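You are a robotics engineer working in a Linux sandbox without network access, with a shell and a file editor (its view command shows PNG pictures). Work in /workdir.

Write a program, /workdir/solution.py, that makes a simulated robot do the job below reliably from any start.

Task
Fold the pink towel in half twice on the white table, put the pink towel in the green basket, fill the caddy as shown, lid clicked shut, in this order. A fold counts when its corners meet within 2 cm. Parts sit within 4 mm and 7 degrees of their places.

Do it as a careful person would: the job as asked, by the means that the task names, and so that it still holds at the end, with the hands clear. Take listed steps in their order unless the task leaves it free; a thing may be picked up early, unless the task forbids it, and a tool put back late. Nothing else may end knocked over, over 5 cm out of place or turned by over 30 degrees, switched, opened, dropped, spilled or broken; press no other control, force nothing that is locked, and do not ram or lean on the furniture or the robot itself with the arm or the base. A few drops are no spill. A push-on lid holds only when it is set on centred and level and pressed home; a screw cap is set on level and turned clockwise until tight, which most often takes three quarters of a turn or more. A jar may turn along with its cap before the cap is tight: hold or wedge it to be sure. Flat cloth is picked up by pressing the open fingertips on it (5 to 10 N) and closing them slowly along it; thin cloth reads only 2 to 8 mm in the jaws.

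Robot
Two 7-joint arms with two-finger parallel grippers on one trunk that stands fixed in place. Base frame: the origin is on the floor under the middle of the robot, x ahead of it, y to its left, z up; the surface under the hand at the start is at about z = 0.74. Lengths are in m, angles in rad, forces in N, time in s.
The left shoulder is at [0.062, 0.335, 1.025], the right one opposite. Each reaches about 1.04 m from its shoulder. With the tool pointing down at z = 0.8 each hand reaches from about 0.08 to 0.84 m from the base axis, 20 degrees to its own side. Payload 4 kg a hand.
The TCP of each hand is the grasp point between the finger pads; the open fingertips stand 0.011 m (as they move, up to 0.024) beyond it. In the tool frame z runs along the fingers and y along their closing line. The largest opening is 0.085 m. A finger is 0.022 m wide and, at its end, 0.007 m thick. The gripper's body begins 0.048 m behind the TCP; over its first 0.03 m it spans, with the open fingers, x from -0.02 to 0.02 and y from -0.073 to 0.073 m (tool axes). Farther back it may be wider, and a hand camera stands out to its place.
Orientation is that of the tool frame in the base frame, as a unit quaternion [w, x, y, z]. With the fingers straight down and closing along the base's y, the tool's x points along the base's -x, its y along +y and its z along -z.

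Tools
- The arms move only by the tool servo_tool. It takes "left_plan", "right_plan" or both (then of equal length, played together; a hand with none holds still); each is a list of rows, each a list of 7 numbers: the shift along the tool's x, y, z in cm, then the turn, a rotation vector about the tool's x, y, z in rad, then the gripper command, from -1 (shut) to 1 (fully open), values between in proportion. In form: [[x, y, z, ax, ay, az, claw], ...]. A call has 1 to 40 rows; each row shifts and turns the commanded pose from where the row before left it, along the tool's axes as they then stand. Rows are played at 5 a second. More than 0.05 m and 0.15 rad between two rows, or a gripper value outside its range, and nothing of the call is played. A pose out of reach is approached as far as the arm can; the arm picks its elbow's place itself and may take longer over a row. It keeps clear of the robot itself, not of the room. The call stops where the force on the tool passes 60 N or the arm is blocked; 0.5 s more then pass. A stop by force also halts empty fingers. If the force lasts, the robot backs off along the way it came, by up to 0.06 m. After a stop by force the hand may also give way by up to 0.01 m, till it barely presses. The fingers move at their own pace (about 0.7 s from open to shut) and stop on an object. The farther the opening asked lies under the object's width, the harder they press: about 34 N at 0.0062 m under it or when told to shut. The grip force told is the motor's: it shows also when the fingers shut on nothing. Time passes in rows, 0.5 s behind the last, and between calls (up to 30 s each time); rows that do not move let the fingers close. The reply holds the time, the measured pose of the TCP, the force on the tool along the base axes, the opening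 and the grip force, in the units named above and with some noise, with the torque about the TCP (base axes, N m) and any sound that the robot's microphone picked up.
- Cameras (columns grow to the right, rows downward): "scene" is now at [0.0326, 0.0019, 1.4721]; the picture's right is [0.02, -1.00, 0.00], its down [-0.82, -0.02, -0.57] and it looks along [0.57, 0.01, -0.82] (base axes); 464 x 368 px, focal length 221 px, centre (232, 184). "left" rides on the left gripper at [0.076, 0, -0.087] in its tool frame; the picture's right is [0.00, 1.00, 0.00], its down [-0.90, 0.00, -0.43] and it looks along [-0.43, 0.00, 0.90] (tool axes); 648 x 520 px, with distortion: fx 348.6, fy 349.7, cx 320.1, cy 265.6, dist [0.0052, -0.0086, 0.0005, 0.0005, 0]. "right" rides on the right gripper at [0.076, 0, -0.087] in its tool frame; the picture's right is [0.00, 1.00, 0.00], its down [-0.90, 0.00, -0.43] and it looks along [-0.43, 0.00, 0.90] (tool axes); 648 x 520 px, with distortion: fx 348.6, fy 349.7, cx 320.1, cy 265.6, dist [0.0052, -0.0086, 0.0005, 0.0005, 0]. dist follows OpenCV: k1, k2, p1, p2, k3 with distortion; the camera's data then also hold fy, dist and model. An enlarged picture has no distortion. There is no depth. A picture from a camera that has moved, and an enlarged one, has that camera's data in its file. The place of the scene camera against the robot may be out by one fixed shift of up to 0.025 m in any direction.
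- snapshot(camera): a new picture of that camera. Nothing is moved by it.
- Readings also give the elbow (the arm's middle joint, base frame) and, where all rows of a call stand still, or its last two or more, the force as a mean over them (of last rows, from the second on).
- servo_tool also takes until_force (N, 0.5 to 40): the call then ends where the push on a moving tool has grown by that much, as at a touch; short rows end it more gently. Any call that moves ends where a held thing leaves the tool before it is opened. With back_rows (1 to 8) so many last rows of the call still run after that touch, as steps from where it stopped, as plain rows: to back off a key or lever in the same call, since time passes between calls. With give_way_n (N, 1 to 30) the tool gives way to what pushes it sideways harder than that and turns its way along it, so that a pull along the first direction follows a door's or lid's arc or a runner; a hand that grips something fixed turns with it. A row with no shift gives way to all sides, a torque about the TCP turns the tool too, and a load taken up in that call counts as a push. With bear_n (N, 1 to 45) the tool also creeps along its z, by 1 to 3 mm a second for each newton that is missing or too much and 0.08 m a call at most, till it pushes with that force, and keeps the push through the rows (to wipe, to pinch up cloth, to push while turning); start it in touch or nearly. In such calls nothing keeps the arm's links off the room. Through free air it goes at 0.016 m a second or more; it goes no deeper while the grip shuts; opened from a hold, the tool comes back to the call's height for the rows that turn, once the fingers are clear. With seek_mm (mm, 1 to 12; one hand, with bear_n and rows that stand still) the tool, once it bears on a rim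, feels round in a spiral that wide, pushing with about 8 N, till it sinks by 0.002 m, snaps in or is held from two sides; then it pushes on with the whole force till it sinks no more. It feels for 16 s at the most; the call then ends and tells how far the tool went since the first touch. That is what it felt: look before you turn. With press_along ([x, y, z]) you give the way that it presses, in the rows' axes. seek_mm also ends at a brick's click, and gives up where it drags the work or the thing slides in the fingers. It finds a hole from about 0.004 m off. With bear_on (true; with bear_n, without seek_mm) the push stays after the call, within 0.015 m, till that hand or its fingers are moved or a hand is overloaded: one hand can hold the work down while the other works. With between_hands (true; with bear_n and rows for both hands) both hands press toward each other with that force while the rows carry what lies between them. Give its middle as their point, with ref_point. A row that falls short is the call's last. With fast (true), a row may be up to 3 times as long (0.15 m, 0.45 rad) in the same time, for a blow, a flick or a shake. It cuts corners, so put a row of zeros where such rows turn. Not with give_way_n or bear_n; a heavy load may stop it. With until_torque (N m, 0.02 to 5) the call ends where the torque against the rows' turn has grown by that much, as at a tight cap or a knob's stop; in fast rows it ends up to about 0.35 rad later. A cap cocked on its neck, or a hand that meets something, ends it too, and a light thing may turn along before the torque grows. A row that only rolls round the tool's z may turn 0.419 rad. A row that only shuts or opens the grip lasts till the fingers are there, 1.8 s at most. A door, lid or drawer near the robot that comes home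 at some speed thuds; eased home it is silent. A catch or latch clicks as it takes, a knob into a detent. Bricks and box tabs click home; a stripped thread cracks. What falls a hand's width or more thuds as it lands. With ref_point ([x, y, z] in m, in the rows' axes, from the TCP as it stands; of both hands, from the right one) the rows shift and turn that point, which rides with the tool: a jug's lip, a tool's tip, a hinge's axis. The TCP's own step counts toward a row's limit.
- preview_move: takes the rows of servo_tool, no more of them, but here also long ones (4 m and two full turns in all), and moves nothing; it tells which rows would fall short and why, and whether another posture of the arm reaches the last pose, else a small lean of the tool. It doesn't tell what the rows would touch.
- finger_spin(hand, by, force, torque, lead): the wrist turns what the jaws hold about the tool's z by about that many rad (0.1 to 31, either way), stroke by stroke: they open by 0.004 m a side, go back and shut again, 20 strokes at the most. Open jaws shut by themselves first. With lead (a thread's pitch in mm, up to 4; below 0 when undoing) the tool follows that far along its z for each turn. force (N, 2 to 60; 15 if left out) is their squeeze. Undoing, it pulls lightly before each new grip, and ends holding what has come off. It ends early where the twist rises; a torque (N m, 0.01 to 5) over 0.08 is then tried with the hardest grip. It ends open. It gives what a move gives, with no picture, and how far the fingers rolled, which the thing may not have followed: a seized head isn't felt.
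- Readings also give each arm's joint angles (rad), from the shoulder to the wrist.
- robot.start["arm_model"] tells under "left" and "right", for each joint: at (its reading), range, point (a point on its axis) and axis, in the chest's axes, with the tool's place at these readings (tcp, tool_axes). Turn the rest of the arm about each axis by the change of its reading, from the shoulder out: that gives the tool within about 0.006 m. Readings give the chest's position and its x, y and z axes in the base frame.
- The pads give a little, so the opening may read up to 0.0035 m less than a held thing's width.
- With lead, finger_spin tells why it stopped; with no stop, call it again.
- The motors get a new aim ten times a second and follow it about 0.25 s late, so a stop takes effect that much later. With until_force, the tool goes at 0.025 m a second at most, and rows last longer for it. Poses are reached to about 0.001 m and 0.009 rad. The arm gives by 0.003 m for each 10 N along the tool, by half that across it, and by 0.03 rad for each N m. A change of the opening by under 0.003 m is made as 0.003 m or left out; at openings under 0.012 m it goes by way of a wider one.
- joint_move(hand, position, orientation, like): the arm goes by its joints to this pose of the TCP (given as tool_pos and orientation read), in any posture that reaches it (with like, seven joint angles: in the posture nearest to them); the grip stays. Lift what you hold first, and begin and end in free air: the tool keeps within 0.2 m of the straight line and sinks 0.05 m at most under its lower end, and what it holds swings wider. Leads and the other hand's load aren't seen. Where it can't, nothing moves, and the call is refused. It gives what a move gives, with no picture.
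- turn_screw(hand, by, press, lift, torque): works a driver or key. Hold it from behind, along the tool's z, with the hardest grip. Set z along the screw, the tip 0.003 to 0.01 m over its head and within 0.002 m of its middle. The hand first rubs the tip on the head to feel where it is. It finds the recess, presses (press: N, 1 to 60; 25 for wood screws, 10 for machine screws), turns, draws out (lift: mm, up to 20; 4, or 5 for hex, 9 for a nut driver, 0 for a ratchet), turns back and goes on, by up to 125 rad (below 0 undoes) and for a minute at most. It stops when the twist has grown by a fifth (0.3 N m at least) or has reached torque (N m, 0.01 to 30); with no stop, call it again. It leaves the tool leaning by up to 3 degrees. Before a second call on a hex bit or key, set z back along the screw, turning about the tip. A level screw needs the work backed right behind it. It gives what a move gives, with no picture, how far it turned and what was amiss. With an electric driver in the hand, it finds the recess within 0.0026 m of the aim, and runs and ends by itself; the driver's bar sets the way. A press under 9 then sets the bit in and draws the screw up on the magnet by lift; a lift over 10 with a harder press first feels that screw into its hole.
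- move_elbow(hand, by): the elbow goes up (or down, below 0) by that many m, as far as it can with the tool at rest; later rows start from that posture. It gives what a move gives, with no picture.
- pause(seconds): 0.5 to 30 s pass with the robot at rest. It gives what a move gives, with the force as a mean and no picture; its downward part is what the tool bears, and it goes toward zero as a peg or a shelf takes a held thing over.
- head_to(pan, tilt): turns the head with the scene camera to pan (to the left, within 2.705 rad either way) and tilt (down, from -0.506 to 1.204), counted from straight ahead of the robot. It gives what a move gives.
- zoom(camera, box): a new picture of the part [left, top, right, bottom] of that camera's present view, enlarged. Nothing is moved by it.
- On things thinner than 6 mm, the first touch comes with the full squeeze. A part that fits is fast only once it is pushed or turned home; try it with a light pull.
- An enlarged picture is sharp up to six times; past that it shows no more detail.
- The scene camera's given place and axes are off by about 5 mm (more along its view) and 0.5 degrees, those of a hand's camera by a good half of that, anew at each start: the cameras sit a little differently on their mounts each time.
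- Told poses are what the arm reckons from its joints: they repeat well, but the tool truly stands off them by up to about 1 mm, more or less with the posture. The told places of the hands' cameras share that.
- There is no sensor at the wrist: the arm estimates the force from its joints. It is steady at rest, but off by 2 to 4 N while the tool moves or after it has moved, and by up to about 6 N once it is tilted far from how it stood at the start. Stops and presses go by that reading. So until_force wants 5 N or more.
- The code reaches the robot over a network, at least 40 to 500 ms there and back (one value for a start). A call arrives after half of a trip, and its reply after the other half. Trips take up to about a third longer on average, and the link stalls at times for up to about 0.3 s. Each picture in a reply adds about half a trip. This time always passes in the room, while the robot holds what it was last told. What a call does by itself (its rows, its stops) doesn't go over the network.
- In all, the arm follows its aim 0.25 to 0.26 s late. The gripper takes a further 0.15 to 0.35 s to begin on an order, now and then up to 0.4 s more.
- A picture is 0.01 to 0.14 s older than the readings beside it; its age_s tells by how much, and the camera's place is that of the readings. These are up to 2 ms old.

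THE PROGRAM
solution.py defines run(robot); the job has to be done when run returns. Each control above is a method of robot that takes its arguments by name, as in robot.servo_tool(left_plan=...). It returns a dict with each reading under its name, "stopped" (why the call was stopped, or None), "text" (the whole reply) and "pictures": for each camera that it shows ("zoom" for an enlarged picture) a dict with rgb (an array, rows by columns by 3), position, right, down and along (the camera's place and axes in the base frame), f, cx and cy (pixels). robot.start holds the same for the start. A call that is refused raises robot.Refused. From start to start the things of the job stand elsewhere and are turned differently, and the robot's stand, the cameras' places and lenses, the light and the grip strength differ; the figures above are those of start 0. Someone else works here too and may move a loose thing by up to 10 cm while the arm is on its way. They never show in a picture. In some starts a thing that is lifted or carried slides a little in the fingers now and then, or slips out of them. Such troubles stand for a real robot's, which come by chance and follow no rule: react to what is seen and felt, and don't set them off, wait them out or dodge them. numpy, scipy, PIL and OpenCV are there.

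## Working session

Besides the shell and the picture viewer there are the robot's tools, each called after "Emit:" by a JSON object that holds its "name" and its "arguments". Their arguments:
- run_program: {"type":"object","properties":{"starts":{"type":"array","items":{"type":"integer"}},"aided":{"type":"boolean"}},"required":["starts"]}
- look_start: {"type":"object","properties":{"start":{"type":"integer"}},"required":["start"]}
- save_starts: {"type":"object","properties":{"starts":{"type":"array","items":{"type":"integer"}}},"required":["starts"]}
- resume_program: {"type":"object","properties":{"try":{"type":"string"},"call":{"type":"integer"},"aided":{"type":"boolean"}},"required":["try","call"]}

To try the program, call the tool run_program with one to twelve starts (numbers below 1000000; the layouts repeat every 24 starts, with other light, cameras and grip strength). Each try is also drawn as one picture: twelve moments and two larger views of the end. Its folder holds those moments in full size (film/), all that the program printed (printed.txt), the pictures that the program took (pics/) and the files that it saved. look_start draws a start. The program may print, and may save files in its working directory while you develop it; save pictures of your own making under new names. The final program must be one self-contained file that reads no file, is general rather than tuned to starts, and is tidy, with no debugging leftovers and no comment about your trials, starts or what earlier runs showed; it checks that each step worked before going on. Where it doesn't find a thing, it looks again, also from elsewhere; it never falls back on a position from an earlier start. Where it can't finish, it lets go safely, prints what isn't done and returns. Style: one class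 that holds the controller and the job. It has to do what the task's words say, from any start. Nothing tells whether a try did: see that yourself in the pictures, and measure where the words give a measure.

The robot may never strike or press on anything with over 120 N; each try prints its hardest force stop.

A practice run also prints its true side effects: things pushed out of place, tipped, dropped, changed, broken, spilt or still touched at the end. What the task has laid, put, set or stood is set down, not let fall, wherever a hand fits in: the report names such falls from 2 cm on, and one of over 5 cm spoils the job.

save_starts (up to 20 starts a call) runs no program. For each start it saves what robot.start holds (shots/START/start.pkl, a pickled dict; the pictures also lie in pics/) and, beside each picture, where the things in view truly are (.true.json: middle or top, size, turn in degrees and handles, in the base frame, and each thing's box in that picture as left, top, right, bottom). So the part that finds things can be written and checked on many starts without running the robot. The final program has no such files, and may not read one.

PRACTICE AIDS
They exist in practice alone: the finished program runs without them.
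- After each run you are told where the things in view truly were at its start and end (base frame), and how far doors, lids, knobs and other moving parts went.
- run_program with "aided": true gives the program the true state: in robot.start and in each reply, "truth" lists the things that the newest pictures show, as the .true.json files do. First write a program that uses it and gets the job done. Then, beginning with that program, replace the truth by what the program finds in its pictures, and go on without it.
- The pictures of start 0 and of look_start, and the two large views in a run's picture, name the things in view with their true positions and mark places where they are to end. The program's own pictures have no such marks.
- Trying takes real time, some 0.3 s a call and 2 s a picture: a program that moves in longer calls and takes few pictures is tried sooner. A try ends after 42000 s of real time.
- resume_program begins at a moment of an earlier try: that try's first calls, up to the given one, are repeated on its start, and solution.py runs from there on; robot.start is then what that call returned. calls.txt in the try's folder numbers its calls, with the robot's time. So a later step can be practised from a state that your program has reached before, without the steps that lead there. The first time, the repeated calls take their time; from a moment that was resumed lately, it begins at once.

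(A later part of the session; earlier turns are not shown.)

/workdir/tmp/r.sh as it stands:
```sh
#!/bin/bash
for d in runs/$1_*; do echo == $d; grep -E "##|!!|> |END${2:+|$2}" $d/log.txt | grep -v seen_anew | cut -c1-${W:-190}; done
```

```bash
cd /workdir && tmp/r.sh 054 && python3 tmp/f1.py 054
```

```text
== runs/054_start0
[27 53s r152]     close_in mug 0 -> 0 [0.6549 -0.2599 0.8057]
[33 68s r207]    > servo_tool stopped in row 14 (right hand): the force on the tool changed by as much as was asked; the commanded pose now 
[47 104s r309]   lift_by <tip=[0.4628 -0.1808] inward=[0.0121 0.9999] angle=1.61 flaw=0.0002946> <> [0.5119 -0.0595]
[55 136s r659]     > move_elbow left hand out of reach, approached as far as the arm can: row 1
[66 155s r884]    close_in caddy 0 -> 3.142 [0.6579 -0.0079 0.7489]
[72 171s r1077]   > servo_tool stopped in row 14 (right hand): the force on the tool changed by as much as was asked; the commanded pose now 
[78 190s r1313]     > move_elbow left hand out of reach, approached as far as the arm can: row 1
[87 215s r1541]    > move_elbow left hand out of reach, approached as far as the arm can: row 1
[100 250s r1838]    near_corners (<tip=[0.4273 0.1517] inward=[0.6456 -0.7636] angle=1.59 flaw=0.0005066> <tip=[0.4064 -0.111] inward=[0.7231 0.6907] angle=1.588 flaw=0.000263>)
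[102 258s r1916]    near_corners (<tip=[0.4271 0.1295] inward=[0.6379 -0.7701] angle=1.613 flaw=0.0003813> <tip=[0.4079 -0.1345] inward=[0.7114 0.7028] angle=1.559 flaw=0.0004502>)
[106 275s r2020]  ## skew 0.01 slack 0.014
[108 277s r2024]   near_corners (<tip=[0.4334 0.1305] inward=[0.6108 -0.7917] angle=1.645 flaw=0.0004639> <tip=[0.4044 -0.1316] inward=[0.7493 0.6622] angle=1.588 flaw=0.0003192>)
[118 303s r2229]    near_corners (<tip=[0.4096 0.0956] inward=[0.7683 -0.6401] angle=1.529 flaw=0.0002414> <tip=[0.4466 -0.1684] inward=[0.5297 0.8482] angle=1.54 flaw=0.0003479>)
[120 311s r2353]    near_corners (<tip=[0.4121 0.1363] inward=[0.7509 -0.6604] angle=1.525 flaw=0.0002677> <tip=[0.4463 -0.1285] inward=[0.5519 0.8339] angle=1.559 flaw=0.000295>)
[121 311s r2361]   near_corners (<tip=[0.4127 0.1358] inward=[0.7487 -0.6629] angle=1.551 flaw=0.0002576> <tip=[0.4467 -0.128] inward=[0.5506 0.8348] angle=1.604 flaw=0.0002719>)
[123 314s r2398]   near_corners (<tip=[0.4115 0.1355] inward=[0.7617 -0.6479] angle=1.547 flaw=0.0002891> <tip=[0.4464 -0.1277] inward=[0.5617 0.8273] angle=1.595 flaw=0.0002763>)
[131 338s r2582]  ## fold1 D-A [4 9 6] C-B [-8 25 7] AB 258
[147 381s r2904]   thrown_corners {left:<tip=[0.3601 0.1298] inward=[0.4634 -0.8861]> right:<tip=[0.324 -0.0144] inward=[0.8861 0.4634]>}
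[147 381s r2904]   ## thrown A [0.408 -0.032 0.743] (in,left) D C B [-12 5 0] [-78 -16 3] [-62 -7 9] spread 79
[160 421s r3166]     > servo_tool stopped in row 2 (left hand): the held thing left the tool; the commanded pose is now the measured one
[170 465s r3558]   near_corners (<tip=[0.4639 0.1439] inward=[0.2368 -0.9716] angle=1.575 flaw=0.000203> <tip=[0.3759 0.0027] inward=[0.9847 0.1742] angle=1.69 flaw=0.001225>)
[172 468s r3585]   near_corners (<tip=[0.4637 0.1442] inward=[0.2448 -0.9696] angle=1.576 flaw=0.0002426> <tip=[0.3759 0.0027] inward=[0.9831 0.1831] angle=1.678 flaw=0.001335>)
[185 499s r3719]  ## fold2 A [0.386 -0.01 0.743] (in,left) D C B [-13 5 5] [-16 25 22] [-1 28 33] spread 30
[204 549s r3973]  ## basket A [0.41 0.248 0.778] (in,left) D C B [-5 1 5] [-1 9 9] [16 8 24] spread 23
[216 570s r4026]   lift_by <tip=[0.4239 0.2589] inward=[0.8677 0.4971]> <> [0.5107 0.3086]
[221 582s r4083]     > servo_tool stopped in row 6 (left hand): the force on the tool changed by as much as was asked; the commanded pose now li
[223 592s r4229]     > servo_tool stopped in row 4 (left hand): the held thing left the tool; the commanded pose is now the measured one
[223 592s r4229]    !! carry RuntimeError('the towel slipped')
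[223 592s r4229]   !! lift_by RuntimeError('the towel slipped')
[223 592s r4229]  !! hang_anew RuntimeError('the towel slipped')
[227 596s r4246]    lift_by <tip=[0.4205 0.2627] inward=[0.8037 0.595] angle=1.333 flaw=0.0007997> <> [0.5037 0.3282]
[238 626s r4608]     > move_elbow left hand out of reach, approached as far as the arm can: row 1
[245 642s r4782]  !! opposite_corner SystemError('enough')
[255 665s r4857]  END Traceback (most recent call last):
== runs/054_start10
[27 52s r162]     close_in mug 0 -> 0.7854 [0.616 -0.1639 0.8058]
[33 67s r216]    > servo_tool stopped in row 14 (right hand): the force on the tool changed by as much as was asked; the commanded pose now 
[47 91s r288]     close_in tube 0 -> 0 [0.6017 -0.0759 0.8324]
[53 104s r344]    > servo_tool stopped in row 14 (right hand): the force on the tool changed by as much as was asked; the commanded pose now 
[59 113s r373]   lift_by <tip=[0.4397 -0.0096] inward=[0.2079 0.9782] angle=1.514 flaw=0.000286> <> [0.5163 0.1015]
[77 158s r891]    close_in caddy 0 -> 0 [0.6146 0.1121 0.7487]
[83 175s r1141]   > servo_tool stopped in row 14 (right hand): the force on the tool changed by as much as was asked; the commanded pose now 
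[89 189s r1333]     > move_elbow left hand out of reach, approached as far as the arm can: row 1
[98 218s r1647]    > move_elbow left hand out of reach, approached as far as the arm can: row 1
[111 253s r1978]    near_corners (<tip=[0.3975 0.224] inward=[0.6799 -0.7333] angle=1.646 flaw=0.0004311> <tip=[0.398 -0.0415] inward=[0.6905 0.7234] angle=1.524 flaw=0.0002181>)
[115 265s r2052]  ## skew 0.01 slack 0.014
[117 266s r2055]   near_corners (<tip=[0.403 0.2255] inward=[0.6618 -0.7497] angle=1.601 flaw=0.0003206> <tip=[0.3943 -0.0399] inward=[0.7237 0.6901] angle=1.53 flaw=0.0002299>)
[127 291s r2214]    near_corners (<tip=[0.3813 0.229] inward=[0.6956 -0.7184] angle=1.603 flaw=0.0003031> <tip=[0.3848 -0.0367] inward=[0.6609 0.7505] angle=1.56 flaw=0.0002524>)
[128 291s r2217]   near_corners (<tip=[0.3811 0.229] inward=[0.6984 -0.7157] angle=1.595 flaw=0.0002724> <tip=[0.3848 -0.0361] inward=[0.6659 0.746] angle=1.578 flaw=0.000266>)
[130 294s r2249]   near_corners (<tip=[0.38 0.229] inward=[0.7069 -0.7073] angle=1.571 flaw=1.1e-05> <tip=[0.3854 -0.0364] inward=[0.665 0.7468] angle=1.582 flaw=0.00033>)
[138 309s r2371]  ## fold1 D-A [13 13 6] C-B [9 27 11] AB 259
[163 380s r3017]   !! thrown_corners RuntimeError('the half that was thrown over does not lie flat')
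[163 380s r3017]  !! second_fold RuntimeError('the half that was thrown over does not lie flat')
[163 380s r3017]   lift_by <tip=[0.3423 0.0679] inward=[0.8994 0.4372]> <> [0.4322 0.1116]
[167 390s r3055]     > servo_tool stopped in row 8 (left hand): the force on the tool changed by as much as was asked; the commanded pose now li
[192 470s r3752]    near_corners (<tip=[0.3937 0.2184] inward=[0.7306 -0.6828] angle=1.592 flaw=0.0002338> <tip=[0.41 -0.0458] inward=[0.6435 0.7654] angle=1.524 flaw=0.000364>)
[196 481s r3810]  ## skew 0.01 slack 0.022
[198 482s r3814]   near_corners (<tip=[0.3957 0.22] inward=[0.701 -0.7132] angle=1.588 flaw=0.0003566> <tip=[0.4103 -0.0452] inward=[0.6405 0.768] angle=1.563 flaw=0.0002571>)
[208 506s r3991]    near_corners (<tip=[0.4167 0.2459] inward=[0.6493 -0.7606] angle=1.588 flaw=0.0002247> <tip=[0.3976 -0.0174] inward=[0.726 0.6877] angle=1.551 flaw=0.0002663>)
[209 506s r3995]   near_corners (<tip=[0.4168 0.2461] inward=[0.6468 -0.7626] angle=1.589 flaw=0.0002346> <tip=[0.3975 -0.0177] inward=[0.7215 0.6925] angle=1.538 flaw=0.0003515>)
[211 509s r4021]   near_corners (<tip=[0.417 0.2455] inward=[0.6542 -0.7563] angle=1.642 flaw=0.0002505> <tip=[0.3975 -0.0173] inward=[0.7215 0.6924] angle=1.555 flaw=0.0003563>)
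[219 527s r4123]  ## fold1 D-A [-8 -8 34] C-B [-9 29 2] AB 258
[235 569s r4475]   !! thrown_corners RuntimeError('the half that was thrown over does not lie flat')
[235 569s r4475]  !! second_fold RuntimeError('the half that was thrown over does not lie flat')
[235 569s r4475]   lift_by <tip=[0.3468 0.0825] inward=[0.9515 0.3075]> <> [0.442 0.1132]
[239 578s r4540]     > servo_tool stopped in row 8 (left hand): the force on the tool changed by as much as was asked; the commanded pose now li
[245 590s r4713]     > servo_tool stopped in row 7 (left hand): the force on the tool changed by as much as was asked; the commanded pose now li
[251 606s r4851]     > servo_tool stopped in row 7 (left hand): the force on the tool changed by as much as was asked; the commanded pose now li
[261 639s r5094]    lift_by <tip=[0.5173 0.11] inward=[-0.1505 0.9886] angle=1.604 flaw=0.0003074> <> [0.4985 0.2837]
[270 677s r5302]     > move_elbow left hand out of reach, approached as far as the arm can: row 1
[292 739s r5849]    near_corners (<tip=[0.4036 0.228] inward=[0.6913 -0.7226] angle=1.615 flaw=0.0002328> <tip=[0.3984 -0.0363] inward=[0.6874 0.7263] angle=1.544 flaw=0.0002433>)
[296 750s r5914]  ## skew 0.01 slack 0.014
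[298 751s r5917]   near_corners (<tip=[0.4044 0.228] inward=[0.6886 -0.7251] angle=1.622 flaw=0.0002246> <tip=[0.398 -0.0363] inward=[0.6929 0.721] angle=1.531 flaw=0.00027>)
[308 774s r6026]    near_corners (<tip=[0.4265 0.1932] inward=[0.7356 -0.6774] angle=1.686 flaw=0.0002129> <tip=[0.4695 -0.0715] inward=[0.5349 0.8449] angle=1.675 flaw=0.0003406>)
[312 788s r6132]   !! hang_and_lay RuntimeError('the towel does not come to lie flat and free')
[312 788s r6132]  !! first_fold RuntimeError('the towel does not come to lie flat and free')
[314 795s r6182]   > servo_tool left hand out of reach, approached as far as the arm can: row 1 (row 1: the arm can't take that pose from this
[317 802s r6222]  END Traceback (most recent call last):
== runs/054_start12
[27 57s r175]     close_in mug 0 -> 0.3927 [0.4884 -0.1695 0.8022]
[33 72s r234]    > servo_tool stopped in row 15 (right hand): the force on the tool changed by as much as was asked; the commanded pose now 
[38 80s r258]   lift_by <tip=[0.3535 -0.1389] inward=[0.5385 0.8426] angle=1.604 flaw=0.0002608> <> [0.4437 -0.0207]
[56 125s r796]    close_in caddy 0 -> 3.142 [0.5881 0.011 0.7492]
[62 141s r1048]   > servo_tool stopped in row 14 (right hand): the force on the tool changed by as much as was asked; the commanded pose now 
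[68 160s r1315]     > move_elbow left hand out of reach, approached as far as the arm can: row 1
[77 186s r1570]    > move_elbow left hand out of reach, approached as far as the arm can: row 1
[90 224s r1860]    near_corners (<tip=[0.3437 0.1106] inward=[0.7234 -0.6904] angle=1.629 flaw=0.0003297> <tip=[0.3541 -0.1522] inward=[0.6519 0.7583] angle=1.531 flaw=0.0002234>)
[94 236s r1928]  ## skew 0.01 slack 0.014
[96 238s r1933]   near_corners (<tip=[0.349 0.1116] inward=[0.6918 -0.7221] angle=1.687 flaw=0.0003083> <tip=[0.3513 -0.1508] inward=[0.6809 0.7324] angle=1.545 flaw=0.0002545>)
[106 262s r2090]    near_corners (<tip=[0.3392 0.0968] inward=[0.7709 -0.6369] angle=1.598 flaw=0.0003925> <tip=[0.3644 -0.1646] inward=[0.5959 0.803] angle=1.538 flaw=0.0002344>)
[107 262s r2094]   near_corners (<tip=[0.3387 0.0969] inward=[0.7742 -0.6329] angle=1.58 flaw=0.0003739> <tip=[0.3645 -0.1647] inward=[0.5918 0.8061] angle=1.549 flaw=0.0002067>)
[109 265s r2123]   near_corners (<tip=[0.3384 0.0963] inward=[0.7862 -0.618] angle=1.599 flaw=0.0002651> <tip=[0.3645 -0.1646] inward=[0.5897 0.8076] angle=1.546 flaw=0.0001724>)
[117 282s r2224]  ## fold1 D-A [5 2 7] C-B [3 17 10] AB 258
[142 354s r2866]   thrown_corners {left:<tip=[0.3601 0.0838] inward=[0.3929 -0.9196]> right:<tip=[0.313 -0.044] inward=[0.9196 0.3929]>}
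[142 354s r2866]   ## thrown A [0.383 -0.078 0.743] (in,left) D C B [-2 3 6] [-84 17 2] [-66 -6 1] spread 86
[150 378s r3039]   near_corners (<tip=[0.4225 0.0854] inward=[0.4597 -0.8881] angle=1.543 flaw=0.0002473> <tip=[0.3771 -0.0764] inward=[0.8751 0.484] angle=1.609 flaw=0.0003856>)
[152 380s r3058]   near_corners (<tip=[0.4224 0.0855] inward=[0.4613 -0.8872] angle=1.539 flaw=0.0002506> <tip=[0.3774 -0.0765] inward=[0.8718 0.4899] angle=1.623 flaw=0.0003856>)
[164 408s r3208]  ## fold2 A [0.377 -0.076 0.743] (in,left) D C B [-2 4 7] [-3 14 33] [8 3 25] spread 15
[183 457s r3613]  ## basket A [0.336 0.252 0.747] (in,left) D C B [9 -5 11] [-3 5 29] [11 -10 16] spread 21
[191 472s r3646]   lift_by <tip=[0.3494 0.2497] inward=[0.8434 0.5373]> <> [0.4337 0.3034]
[196 483s r3691]     > servo_tool stopped in row 6 (left hand): the force on the tool changed by as much as was asked; the commanded pose now li
[202 496s r3799]     > servo_tool stopped in row 6 (left hand): the force on the tool changed by as much as was asked; the commanded pose now li
[208 508s r3907]     > servo_tool stopped in row 6 (left hand): the force on the tool changed by as much as was asked; the commanded pose now li
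[214 533s r4146]    > move_elbow left hand out of reach, approached as far as the arm can: row 1
[216 537s r4164]    > move_elbow left hand out of reach, approached as far as the arm can: row 1
[218 540s r4170]    > move_elbow left hand out of reach, approached as far as the arm can: row 1
[221 546s r4185]    lift_by <tip=[0.4147 -0.0053] inward=[-0.033 0.9995] angle=1.505 flaw=0.0001497> <> [0.4341 0.177]
[230 578s r4417]     > move_elbow left hand out of reach, approached as far as the arm can: row 1
[239 604s r4755]    > move_elbow left hand out of reach, approached as far as the arm can: row 1
[252 639s r5035]    near_corners (<tip=[0.3537 0.0879] inward=[0.7826 -0.6225] angle=1.576 flaw=0.0002479> <tip=[0.3853 -0.1738] inward=[0.5915 0.8063] angle=1.537 flaw=0.0002842>)
[256 649s r5096]  ## skew 0.01 slack 0.022
[258 651s r5101]   near_corners (<tip=[0.3544 0.0885] inward=[0.7693 -0.6388] angle=1.588 flaw=0.0002519> <tip=[0.3851 -0.1739] inward=[0.594 0.8045] angle=1.531 flaw=0.0002543>)
[268 677s r5236]    near_corners (<tip=[0.3793 0.139] inward=[0.657 -0.7539] angle=1.538 flaw=0.0002602> <tip=[0.3665 -0.1253] inward=[0.7202 0.6938] angle=1.533 flaw=0.0002264>)
[269 677s r5239]   near_corners (<tip=[0.3794 0.1389] inward=[0.6541 -0.7564] angle=1.547 flaw=0.0002852> <tip=[0.3661 -0.1253] inward=[0.7235 0.6903] angle=1.524 flaw=0.0002227>)
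[271 680s r5260]   near_corners (<tip=[0.3796 0.1388] inward=[0.6481 -0.7616] angle=1.558 flaw=0.0002391> <tip=[0.3664 -0.1243] inward=[0.7329 0.6804] angle=1.554 flaw=0.0003521>)
[279 696s r5321]  ## fold1 D-A [2 -4 36] C-B [-2 24 11] AB 258
[295 735s r5511]   thrown_corners {left:<tip=[0.3527 0.0938] inward=[0.514 -0.8578]> right:<tip=[0.3236 -0.061] inward=[0.8578 0.514]>}
[295 735s r5511]   ## thrown A [0.377 -0.034 0.743] (in,left) D C B [-5 3 3] [-48 -29 3] [-39 -45 2] spread 60
[317 819s r6135]   near_corners (<tip=[0.4756 0.074] inward=[0.4798 -0.8774] angle=1.583 flaw=0.0002508> <tip=[0.4345 -0.0942] inward=[0.8337 0.5522] angle=1.545 flaw=0.0002459>)
[319 821s r6156]  !! second_fold RuntimeError('the lower half does not lie flat')
[320 825s r6196]   > servo_tool stopped in row 9 (left hand): the force on the tool changed by as much as was asked; the commanded pose now li
[324 833s r6287]  END Traceback (most recent call last):
== runs/054_start17
[26 52s r160]     close_in tube 0 -> 0 [0.4726 0.1289 0.8333]
[32 66s r213]    > servo_tool stopped in row 14 (right hand): the force on the tool changed by as much as was asked; the commanded pose now 
[38 76s r243]   lift_by <tip=[0.3403 0.1679] inward=[0.5402 0.8415] angle=1.469 flaw=0.0002955> <> [0.4476 0.2827]
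< truncated lines 129-215 >
...4] C-B [0 20 28] AB 259
[133 331s r2504]   !! thrown_corners RuntimeError('the half that was thrown over does not lie flat')
[133 331s r2504]  !! second_fold RuntimeError('the half that was thrown over does not lie flat')
[133 331s r2504]   lift_by <tip=[0.376 -0.0368] inward=[0.9826 0.1859]> <> [0.4743 -0.0183]
[143 354s r2646]     > servo_tool stopped in row 8 (left hand): the force on the tool changed by as much as was asked; the commanded pose now li
[162 421s r3208]    lift_by <tip=[0.4757 -0.045] inward=[0.7513 0.6599] angle=1.494 flaw=0.0002606> <> [0.5379 0.0526]
[171 454s r3513]     > move_elbow left hand out of reach, approached as far as the arm can: row 1
[181 477s r3629]    lift_by <tip=[0.4359 0.0504] inward=[0.9788 0.2047] angle=1.354 flaw=0.001112> <> [0.5357 0.0527]
[198 532s r4002]    > move_elbow left hand out of reach, approached as far as the arm can: row 1
[211 567s r4335]    near_corners (<tip=[0.4791 0.0997] inward=[0.7277 -0.6859] angle=1.585 flaw=0.0003879> <tip=[0.489 -0.1623] inward=[0.6533 0.7571] angle=1.544 flaw=0.0002356>)
[215 578s r4445]  ## skew 0.01 slack 0.014
[217 580s r4450]   near_corners (<tip=[0.4789 0.0997] inward=[0.7319 -0.6814] angle=1.575 flaw=0.00031> <tip=[0.4889 -0.1623] inward=[0.6503 0.7597] angle=1.527 flaw=0.0002187>)
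[227 607s r4665]    near_corners (<tip=[0.4545 0.1126] inward=[0.6777 -0.7353] angle=1.622 flaw=0.0002532> <tip=[0.447 -0.1492] inward=[0.6791 0.7341] angle=1.554 flaw=0.0002973>)
[228 607s r4673]   near_corners (<tip=[0.4548 0.1126] inward=[0.6746 -0.7382] angle=1.631 flaw=0.000217> <tip=[0.4469 -0.1492] inward=[0.6784 0.7347] angle=1.556 flaw=0.0002632>)
[230 611s r4721]   near_corners (<tip=[0.4545 0.1127] inward=[0.6765 -0.7365] angle=1.612 flaw=0.0002463> <tip=[0.4469 -0.1493] inward=[0.6818 0.7315] angle=1.551 flaw=0.0003726>)
[238 633s r4865]  ## fold1 D-A [-8 -6 1] C-B [-4 14 13] AB 257
[263 698s r5271]   thrown_corners {left:<tip=[0.4081 0.0973] inward=[0.4305 -0.9026]> right:<tip=[0.3644 -0.0496] inward=[0.9026 0.4305]>}
[263 698s r5271]   ## thrown A [0.467 -0.076 0.744] (in,left) D C B [-3 -4 6] [-100 -11 3] [-81 -19 7] spread 101
[278 745s r5556]   near_corners (<tip=[0.5035 0.0919] inward=[0.4487 -0.8937] angle=1.648 flaw=0.0003522> <tip=[0.4556 -0.0712] inward=[0.8508 0.5255] angle=1.529 flaw=0.0005947>)
[280 747s r5575]   near_corners (<tip=[0.5041 0.0921] inward=[0.4351 -0.9004] angle=1.67 flaw=0.000385> <tip=[0.4559 -0.0718] inward=[0.843 0.5379] angle=1.526 flaw=0.0005784>)
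[293 778s r5718]  ## fold2 A [0.461 -0.071 0.746] (in,left) D C B [-2 -4 5] [30 -15 7] [22 -20 12] spread 34
[312 834s r6010]  ## basket A [0.476 0.255 0.748] (in,left) D C B [-7 -8 12] [13 -14 11] [-4 -20 11] spread 21
[321 852s r6048]  END Traceback (most recent call last):
== runs/054_start3
[27 58s r174]     close_in mug 0 -> 0.7854 [0.5899 0.0375 0.7999]
[33 74s r235]    > servo_tool stopped in row 15 (right hand): the force on the tool changed by as much as was asked; the commanded pose now 
[39 86s r270]   lift_by <tip=[0.5013 0.1001] inward=[0.2798 0.96] angle=1.531 flaw=0.0002602> <> [0.5776 0.225]
[47 116s r639]     > move_elbow left hand out of reach, approached as far as the arm can: row 1
[58 137s r921]    close_in caddy 0 -> 3.142 [0.6315 0.241 0.7531]
[64 155s r1165]   > servo_tool stopped in row 15 (right hand): the force on the tool changed by as much as was asked; the commanded pose now 
[70 173s r1392]     > move_elbow left hand out of reach, approached as far as the arm can: row 1
[73 176s r1423]    > move_elbow left hand out of reach, approached as far as the arm can: row 1
[75 181s r1462]    > move_elbow left hand out of reach, approached as far as the arm can: row 1
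[77 183s r1474]    > move_elbow left hand out of reach, approached as far as the arm can: row 1
[79 186s r1479]    > move_elbow left hand out of reach, approached as far as the arm can: row 1
[81 190s r1488]    lift_by <tip=[0.5463 0.1807] inward=[0.1313 0.9913] angle=1.516 flaw=0.0007191> <> [0.5475 0.3498]
[89 219s r1648]      > move_elbow left hand out of reach, approached as far as the arm can: row 1
[110 291s r2229]     > move_elbow left hand out of reach, approached as far as the arm can: row 1
[115 306s r2476]   !! hang_and_lay RuntimeError('the towel does not come to lie flat and free')
[115 306s r2476]  !! spread_out RuntimeError('the towel does not come to lie flat and free')
[130 349s r2922]    > move_elbow left hand out of reach, approached as far as the arm can: row 1
[143 390s r3372]    near_corners (<tip=[0.4528 0.2687] inward=[0.7514 -0.6598] angle=1.729 flaw=0.0004451> <tip=[0.4798 0.0103] inward=[0.5668 0.8239] angle=1.499 flaw=0.0003712>)
[145 397s r3449]    near_corners (<tip=[0.4519 0.2939] inward=[0.7506 -0.6608] angle=1.705 flaw=0.0004636> <tip=[0.4772 0.0355] inward=[0.579 0.8153] angle=1.532 flaw=0.0002534>)
[149 409s r3521]  ## skew 0.01 slack 0.022
[151 410s r3524]   near_corners (<tip=[0.4577 0.2954] inward=[0.7286 -0.6849] angle=1.719 flaw=0.0003446> <tip=[0.4737 0.0368] inward=[0.6289 0.7775] angle=1.537 flaw=0.000345>)
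[161 436s r3689]    near_corners (<tip=[0.4887 0.3349] inward=[0.6133 -0.7899] angle=1.604 flaw=0.00027> <tip=[0.4546 0.0783] inward=[0.7613 0.6484] angle=1.557 flaw=0.0002198>)
[163 443s r3755]    near_corners (<tip=[0.4907 0.3141] inward=[0.5988 -0.8009] angle=1.586 flaw=0.0002352> <tip=[0.456 0.0568] inward=[0.758 0.6522] angle=1.568 flaw=0.0002994>)
[164 443s r3760]   near_corners (<tip=[0.4905 0.3139] inward=[0.6069 -0.7948] angle=1.595 flaw=0.0002273> <tip=[0.4562 0.0564] inward=[0.7498 0.6617] angle=1.56 flaw=0.0002321>)
[166 446s r3793]   near_corners (<tip=[0.4876 0.3143] inward=[0.6334 -0.7738] angle=1.569 flaw=0.0002154> <tip=[0.4614 0.0556] inward=[0.73 0.6835] angle=1.579 flaw=0.0002568>)
[174 466s r3898]  ## fold1 D-A [3 11 39] C-B [-9 35 -1] AB 259
[175 466s r3900]    !! folded_shape RuntimeError('the fold is not even')
[175 466s r3900]   !! throw_over RuntimeError('the fold is not even')
[175 466s r3900]  !! second_fold RuntimeError('the fold is not even')
[175 466s r3900]   lift_by <tip=[0.4891 0.3427] inward=[0.5914 -0.8064]> <> [0.5482 0.2621]
[179 475s r3927]     > servo_tool stopped in row 7 (left hand): the force on the tool changed by as much as was asked; the commanded pose now li
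[189 504s r4089]    lift_by <tip=[0.4894 0.1512] inward=[0.8122 0.5834] angle=1.574 flaw=0.0003054> <> [0.5347 0.3068]
[198 538s r4371]     > move_elbow left hand out of reach, approached as far as the arm can: row 1
[207 567s r4766]    > move_elbow left hand out of reach, approached as far as the arm can: row 1
[220 601s r5074]    near_corners (<tip=[0.5187 0.3193] inward=[0.4733 -0.8809] angle=1.606 flaw=0.0004754> <tip=[0.4563 0.0657] inward=[0.8194 0.5732] angle=1.627 flaw=0.0003473>)
[224 615s r5156]  ## skew 0.01 slack 0.014
[226 616s r5160]   near_corners (<tip=[0.5214 0.3203] inward=[0.4652 -0.8852] angle=1.56 flaw=0.0004051> <tip=[0.455 0.0684] inward=[0.8365 0.5479] angle=1.657 flaw=0.0003656>)
[236 641s r5299]    near_corners (<tip=[0.4395 0.2543] inward=[0.8141 -0.5807] angle=1.535 flaw=0.0002408> <tip=[0.4902 -0.0031] inward=[0.5052 0.863] angle=1.556 flaw=0.0002412>)
[238 648s r5372]    near_corners (<tip=[0.4329 0.291] inward=[0.8062 -0.5916] angle=1.549 flaw=0.0002543> <tip=[0.4821 0.0334] inward=[0.5247 0.8513] angle=1.56 flaw=0.0002532>)
[239 648s r5377]   near_corners (<tip=[0.4331 0.2911] inward=[0.8059 -0.592] angle=1.545 flaw=0.0001936> <tip=[0.4818 0.0334] inward=[0.534 0.8455] angle=1.546 flaw=0.0002221>)
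[241 652s r5408]   near_corners (<tip=[0.4309 0.2901] inward=[0.8224 -0.5689] angle=1.571 flaw=0.0002343> <tip=[0.482 0.0342] inward=[0.5323 0.8466] angle=1.575 flaw=0.0002393>)
[249 670s r5495]  ## fold1 D-A [3 7 8] C-B [-8 20 13] AB 259
[274 734s r5898]   thrown_corners {left:<tip=[0.4097 0.287] inward=[0.4999 -0.8661]> right:<tip=[0.3824 0.146] inward=[0.8661 0.4999]>}
[274 734s r5898]   ## thrown A [0.478 0.123 0.743] (in,left) D C B [-11 4 3] [-98 -2 3] [-83 -13 9] spread 98
[289 781s r6160]   near_corners (<tip=[0.5052 0.2951] inward=[0.4262 -0.9046] angle=1.531 flaw=0.0002068> <tip=[0.4482 0.1417] inward=[0.9498 0.3128] angle=1.576 flaw=0.001797>)
[291 783s r6182]   near_corners (<tip=[0.5053 0.2951] inward=[0.4251 -0.9052] angle=1.538 flaw=0.0002164> <tip=[0.4482 0.1417] inward=[0.9477 0.319] angle=1.571 flaw=0.001784>)
[304 818s r6412]  ## fold2 A [0.458 0.132 0.743] (in,left) D C B [-11 5 6] [2 8 15] [-9 5 34] spread 13
[323 867s r6769]  ## basket A [0.443 0.443 0.75] (in,left) D C B [-5 -4 7] [0 -10 21] [1 -15 30] spread 15
[332 884s r6812]  END Traceback (most recent call last):
== runs/054_start6
[19 38s r120]   lift_by <tip=[0.4982 -0.1006] inward=[0.212 0.9773] angle=1.497 flaw=0.000252> <> [0.5713 0.0166]
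[27 68s r396]     > move_elbow left hand out of reach, approached as far as the arm can: row 1
[37 82s r574]    close_in caddy 0 -> 0 [0.6679 0.0411 0.7496]
[49 111s r972]     > move_elbow left hand out of reach, approached as far as the arm can: row 1
[58 132s r1274]    > move_elbow left hand out of reach, approached as far as the arm can: row 1
[71 164s r1633]    near_corners (<tip=[0.4427 0.19] inward=[0.6709 -0.7416] angle=1.591 flaw=0.0003991> <tip=[0.4411 -0.0773] inward=[0.6844 0.7291] angle=1.509 flaw=0.0002344>)
[75 178s r1710]  ## skew 0.01 slack 0.014
[77 179s r1714]   near_corners (<tip=[0.4434 0.1904] inward=[0.6638 -0.7479] angle=1.604 flaw=0.0003819> <tip=[0.4411 -0.0771] inward=[0.6837 0.7297] angle=1.506 flaw=0.0003148>)
[87 204s r1877]    near_corners (<tip=[0.449 0.1797] inward=[0.7263 -0.6874] angle=1.52 flaw=0.0003092> <tip=[0.4662 -0.0871] inward=[0.6268 0.7792] angle=1.572 flaw=0.0002434>)
[88 204s r1880]   near_corners (<tip=[0.4495 0.1798] inward=[0.7165 -0.6975] angle=1.544 flaw=0.0003627> <tip=[0.466 -0.0869] inward=[0.6331 0.7741] angle=1.573 flaw=0.00025>)
[90 207s r1907]   near_corners (<tip=[0.4482 0.179] inward=[0.7428 -0.6696] angle=1.544 flaw=0.0003801> <tip=[0.4668 -0.0874] inward=[0.6145 0.7889] angle=1.572 flaw=0.0002046>)
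[98 223s r1995]  ## fold1 D-A [5 10 5] C-B [0 22 10] AB 258
[114 260s r2247]   !! thrown_corners RuntimeError('the half that was thrown over does not lie flat')
[114 260s r2247]  !! second_fold RuntimeError('the half that was thrown over does not lie flat')
[114 260s r2247]   lift_by <tip=[0.3801 0.0499] inward=[0.981 0.1938]> <> [0.4782 0.0693]
[118 270s r2299]     > servo_tool stopped in row 8 (left hand): the force on the tool changed by as much as was asked; the commanded pose now li
[124 281s r2409]     > servo_tool stopped in row 7 (left hand): the force on the tool changed by as much as was asked; the commanded pose now li
[130 298s r2566]     > servo_tool stopped in row 7 (left hand): the force on the tool changed by as much as was asked; the commanded pose now li
[134 318s r2804]     > move_elbow left hand out of reach, approached as far as the arm can: row 1
[144 336s r2964]    lift_by <tip=[0.4189 -0.022] inward=[0.6146 0.7888] angle=1.107 flaw=0.00175> <> [0.5182 0.1064]
[153 371s r3151]     > move_elbow left hand out of reach, approached as far as the arm can: row 1
[173 427s r3678]    near_corners (<tip=[0.4349 0.181] inward=[0.7558 -0.6548] angle=1.549 flaw=0.0002649> <tip=[0.4665 -0.0837] inward=[0.5861 0.8102] angle=1.687 flaw=0.0004137>)
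[177 438s r3739]  ## skew 0.01 slack 0.022
[179 440s r3744]   near_corners (<tip=[0.4363 0.1813] inward=[0.7536 -0.6574] angle=1.56 flaw=0.0002451> <tip=[0.4649 -0.0833] inward=[0.6157 0.788] angle=1.658 flaw=0.0005004>)
[189 466s r3903]    near_corners (<tip=[0.4523 0.2171] inward=[0.6265 -0.7794] angle=1.566 flaw=0.0002511> <tip=[0.433 -0.0485] inward=[0.7219 0.692] angle=1.614 flaw=0.0003138>)
[190 466s r3907]   near_corners (<tip=[0.452 0.2172] inward=[0.6301 -0.7765] angle=1.558 flaw=0.0002577> <tip=[0.4327 -0.0486] inward=[0.7243 0.6894] angle=1.609 flaw=0.0004213>)
[192 469s r3935]   near_corners (<tip=[0.4514 0.2173] inward=[0.6399 -0.7685] angle=1.556 flaw=0.0002531> <tip=[0.4333 -0.0491] inward=[0.7104 0.7038] angle=1.567 flaw=0.0003722>)
[200 487s r4033]  ## fold1 D-A [-2 -2 28] C-B [-2 29 13] AB 260
[225 548s r4612]   thrown_corners {left:<tip=[0.3892 0.1799] inward=[0.4706 -0.8823]> right:<tip=[0.3546 0.0355] inward=[0.8823 0.4706]>}
[225 548s r4612]   ## thrown A [0.434 0.034 0.743] (in,left) D C B [-9 -1 3] [-70 -24 -2] [-66 -22 7] spread 74
[240 597s r4995]   near_corners (<tip=[0.4817 0.192] inward=[0.378 -0.9258] angle=1.635 flaw=0.0002029> <tip=[0.4196 0.0353] inward=[0.9259 0.3777] angle=1.557 flaw=0.000331>)
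[242 599s r5016]   near_corners (<tip=[0.4817 0.1919] inward=[0.3767 -0.9263] angle=1.639 flaw=0.0002093> <tip=[0.4193 0.0355] inward=[0.9286 0.371] angle=1.543 flaw=0.0004791>)
[255 630s r5164]  ## fold2 A [0.426 0.034 0.743] (in,left) D C B [-8 1 7] [7 1 13] [6 -7 14] spread 16
[274 678s r5397]  ## basket A [0.442 0.331 0.747] (in,left) D C B [-12 -5 10] [3 -14 9] [3 -23 6] spread 24
[287 699s r5444]  END Traceback (most recent call last):
054   0@132 held D  -13  14 C  -11  -9 | low moved  -13  -1    1  -1 | hand-low   27  -8   17  36 | D-A    6   8 C-B   -3  26 z 6 10 yaw 0.18 gap 4.1 4.1
054  10@139 held D  -10  11 C   -1   0 | low moved  -15  -1    1  -1 | hand-low   28 -15   17  34 | D-A   14  12 C-B   11  26 z 7 11 yaw 0.08 gap 5.2 2.4
054  10@220 held D  -16  15 C  -14 -13 | low moved    0   0    0   0 | hand-low   17 -14   14  36 | D-A   -7  -9 C-B  -11  28 z 36 2 yaw -0.07 gap 4.0 4.0
054  12@118 held D  -14  14 C  -10 -10 | low moved   -9  -1    1  -1 | hand-low   25 -15   16  31 | D-A    5   1 C-B    5  16 z 7 13 yaw 0.14 gap 5.2 4.4
054  12@280 held D  -13  12 C  -11 -11 | low moved   -1   0    0   0 | hand-low   16 -16   15  35 | D-A    2  -4 C-B   -3  24 z 36 11 yaw -0.04 gap 4.0 5.2
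054  17@218 held D  -14  14 C  -19 -16 | low moved   -5  -1    0   0 | hand-low   21 -16   16  38 | D-A    3   1 C-B   -2  20 z 7 19 yaw 0.14 gap 5.3 4.5
054  21@118 held D   -3   2 C  -17 -16 | low moved   -2  -1    0  -1 | hand-low   15 -16   14  40 | D-A   -5 -25 C-B    2  20 z 4 28 yaw 0.12 gap 4.4 4.4
054  21@239 held D   -5   3 C  -11 -10 | low moved   -1   1    0   0 | hand-low   14 -11   12  36 | D-A   -8  -6 C-B   -4  14 z 4 13 yaw -0.02 gap 5.3 4.0
054   3@175 held D  -15  16 C  -15 -14 | low moved   -1   0    0   0 | hand-low   12 -10   16  37 | D-A    2  11 C-B  -13  34 z 39 1 yaw -0.11 gap 4.3 4.1
054   3@250 held D  -10  10 C  -18 -15 | low moved  -14  -1    1  -2 | hand-low   25 -10   17  35 | D-A    5   6 C-B   -3  21 z 8 13 yaw 0.23 gap 3.2 4.3
054   6@099 held D  -13  13 C  -12 -12 | low moved   -9   0    0   0 | hand-low   20 -13   17  34 | D-A    6   9 C-B    2  22 z 6 12 yaw 0.10 gap 6.4 4.4
054   6@201 held D  -15  16 C  -10 -10 | low moved   -2   0   -1  -1 | hand-low   15 -15   13  40 | D-A   -2  -2 C-B   -4  29 z 28 13 yaw -0.07 gap 6.4 4.0
```

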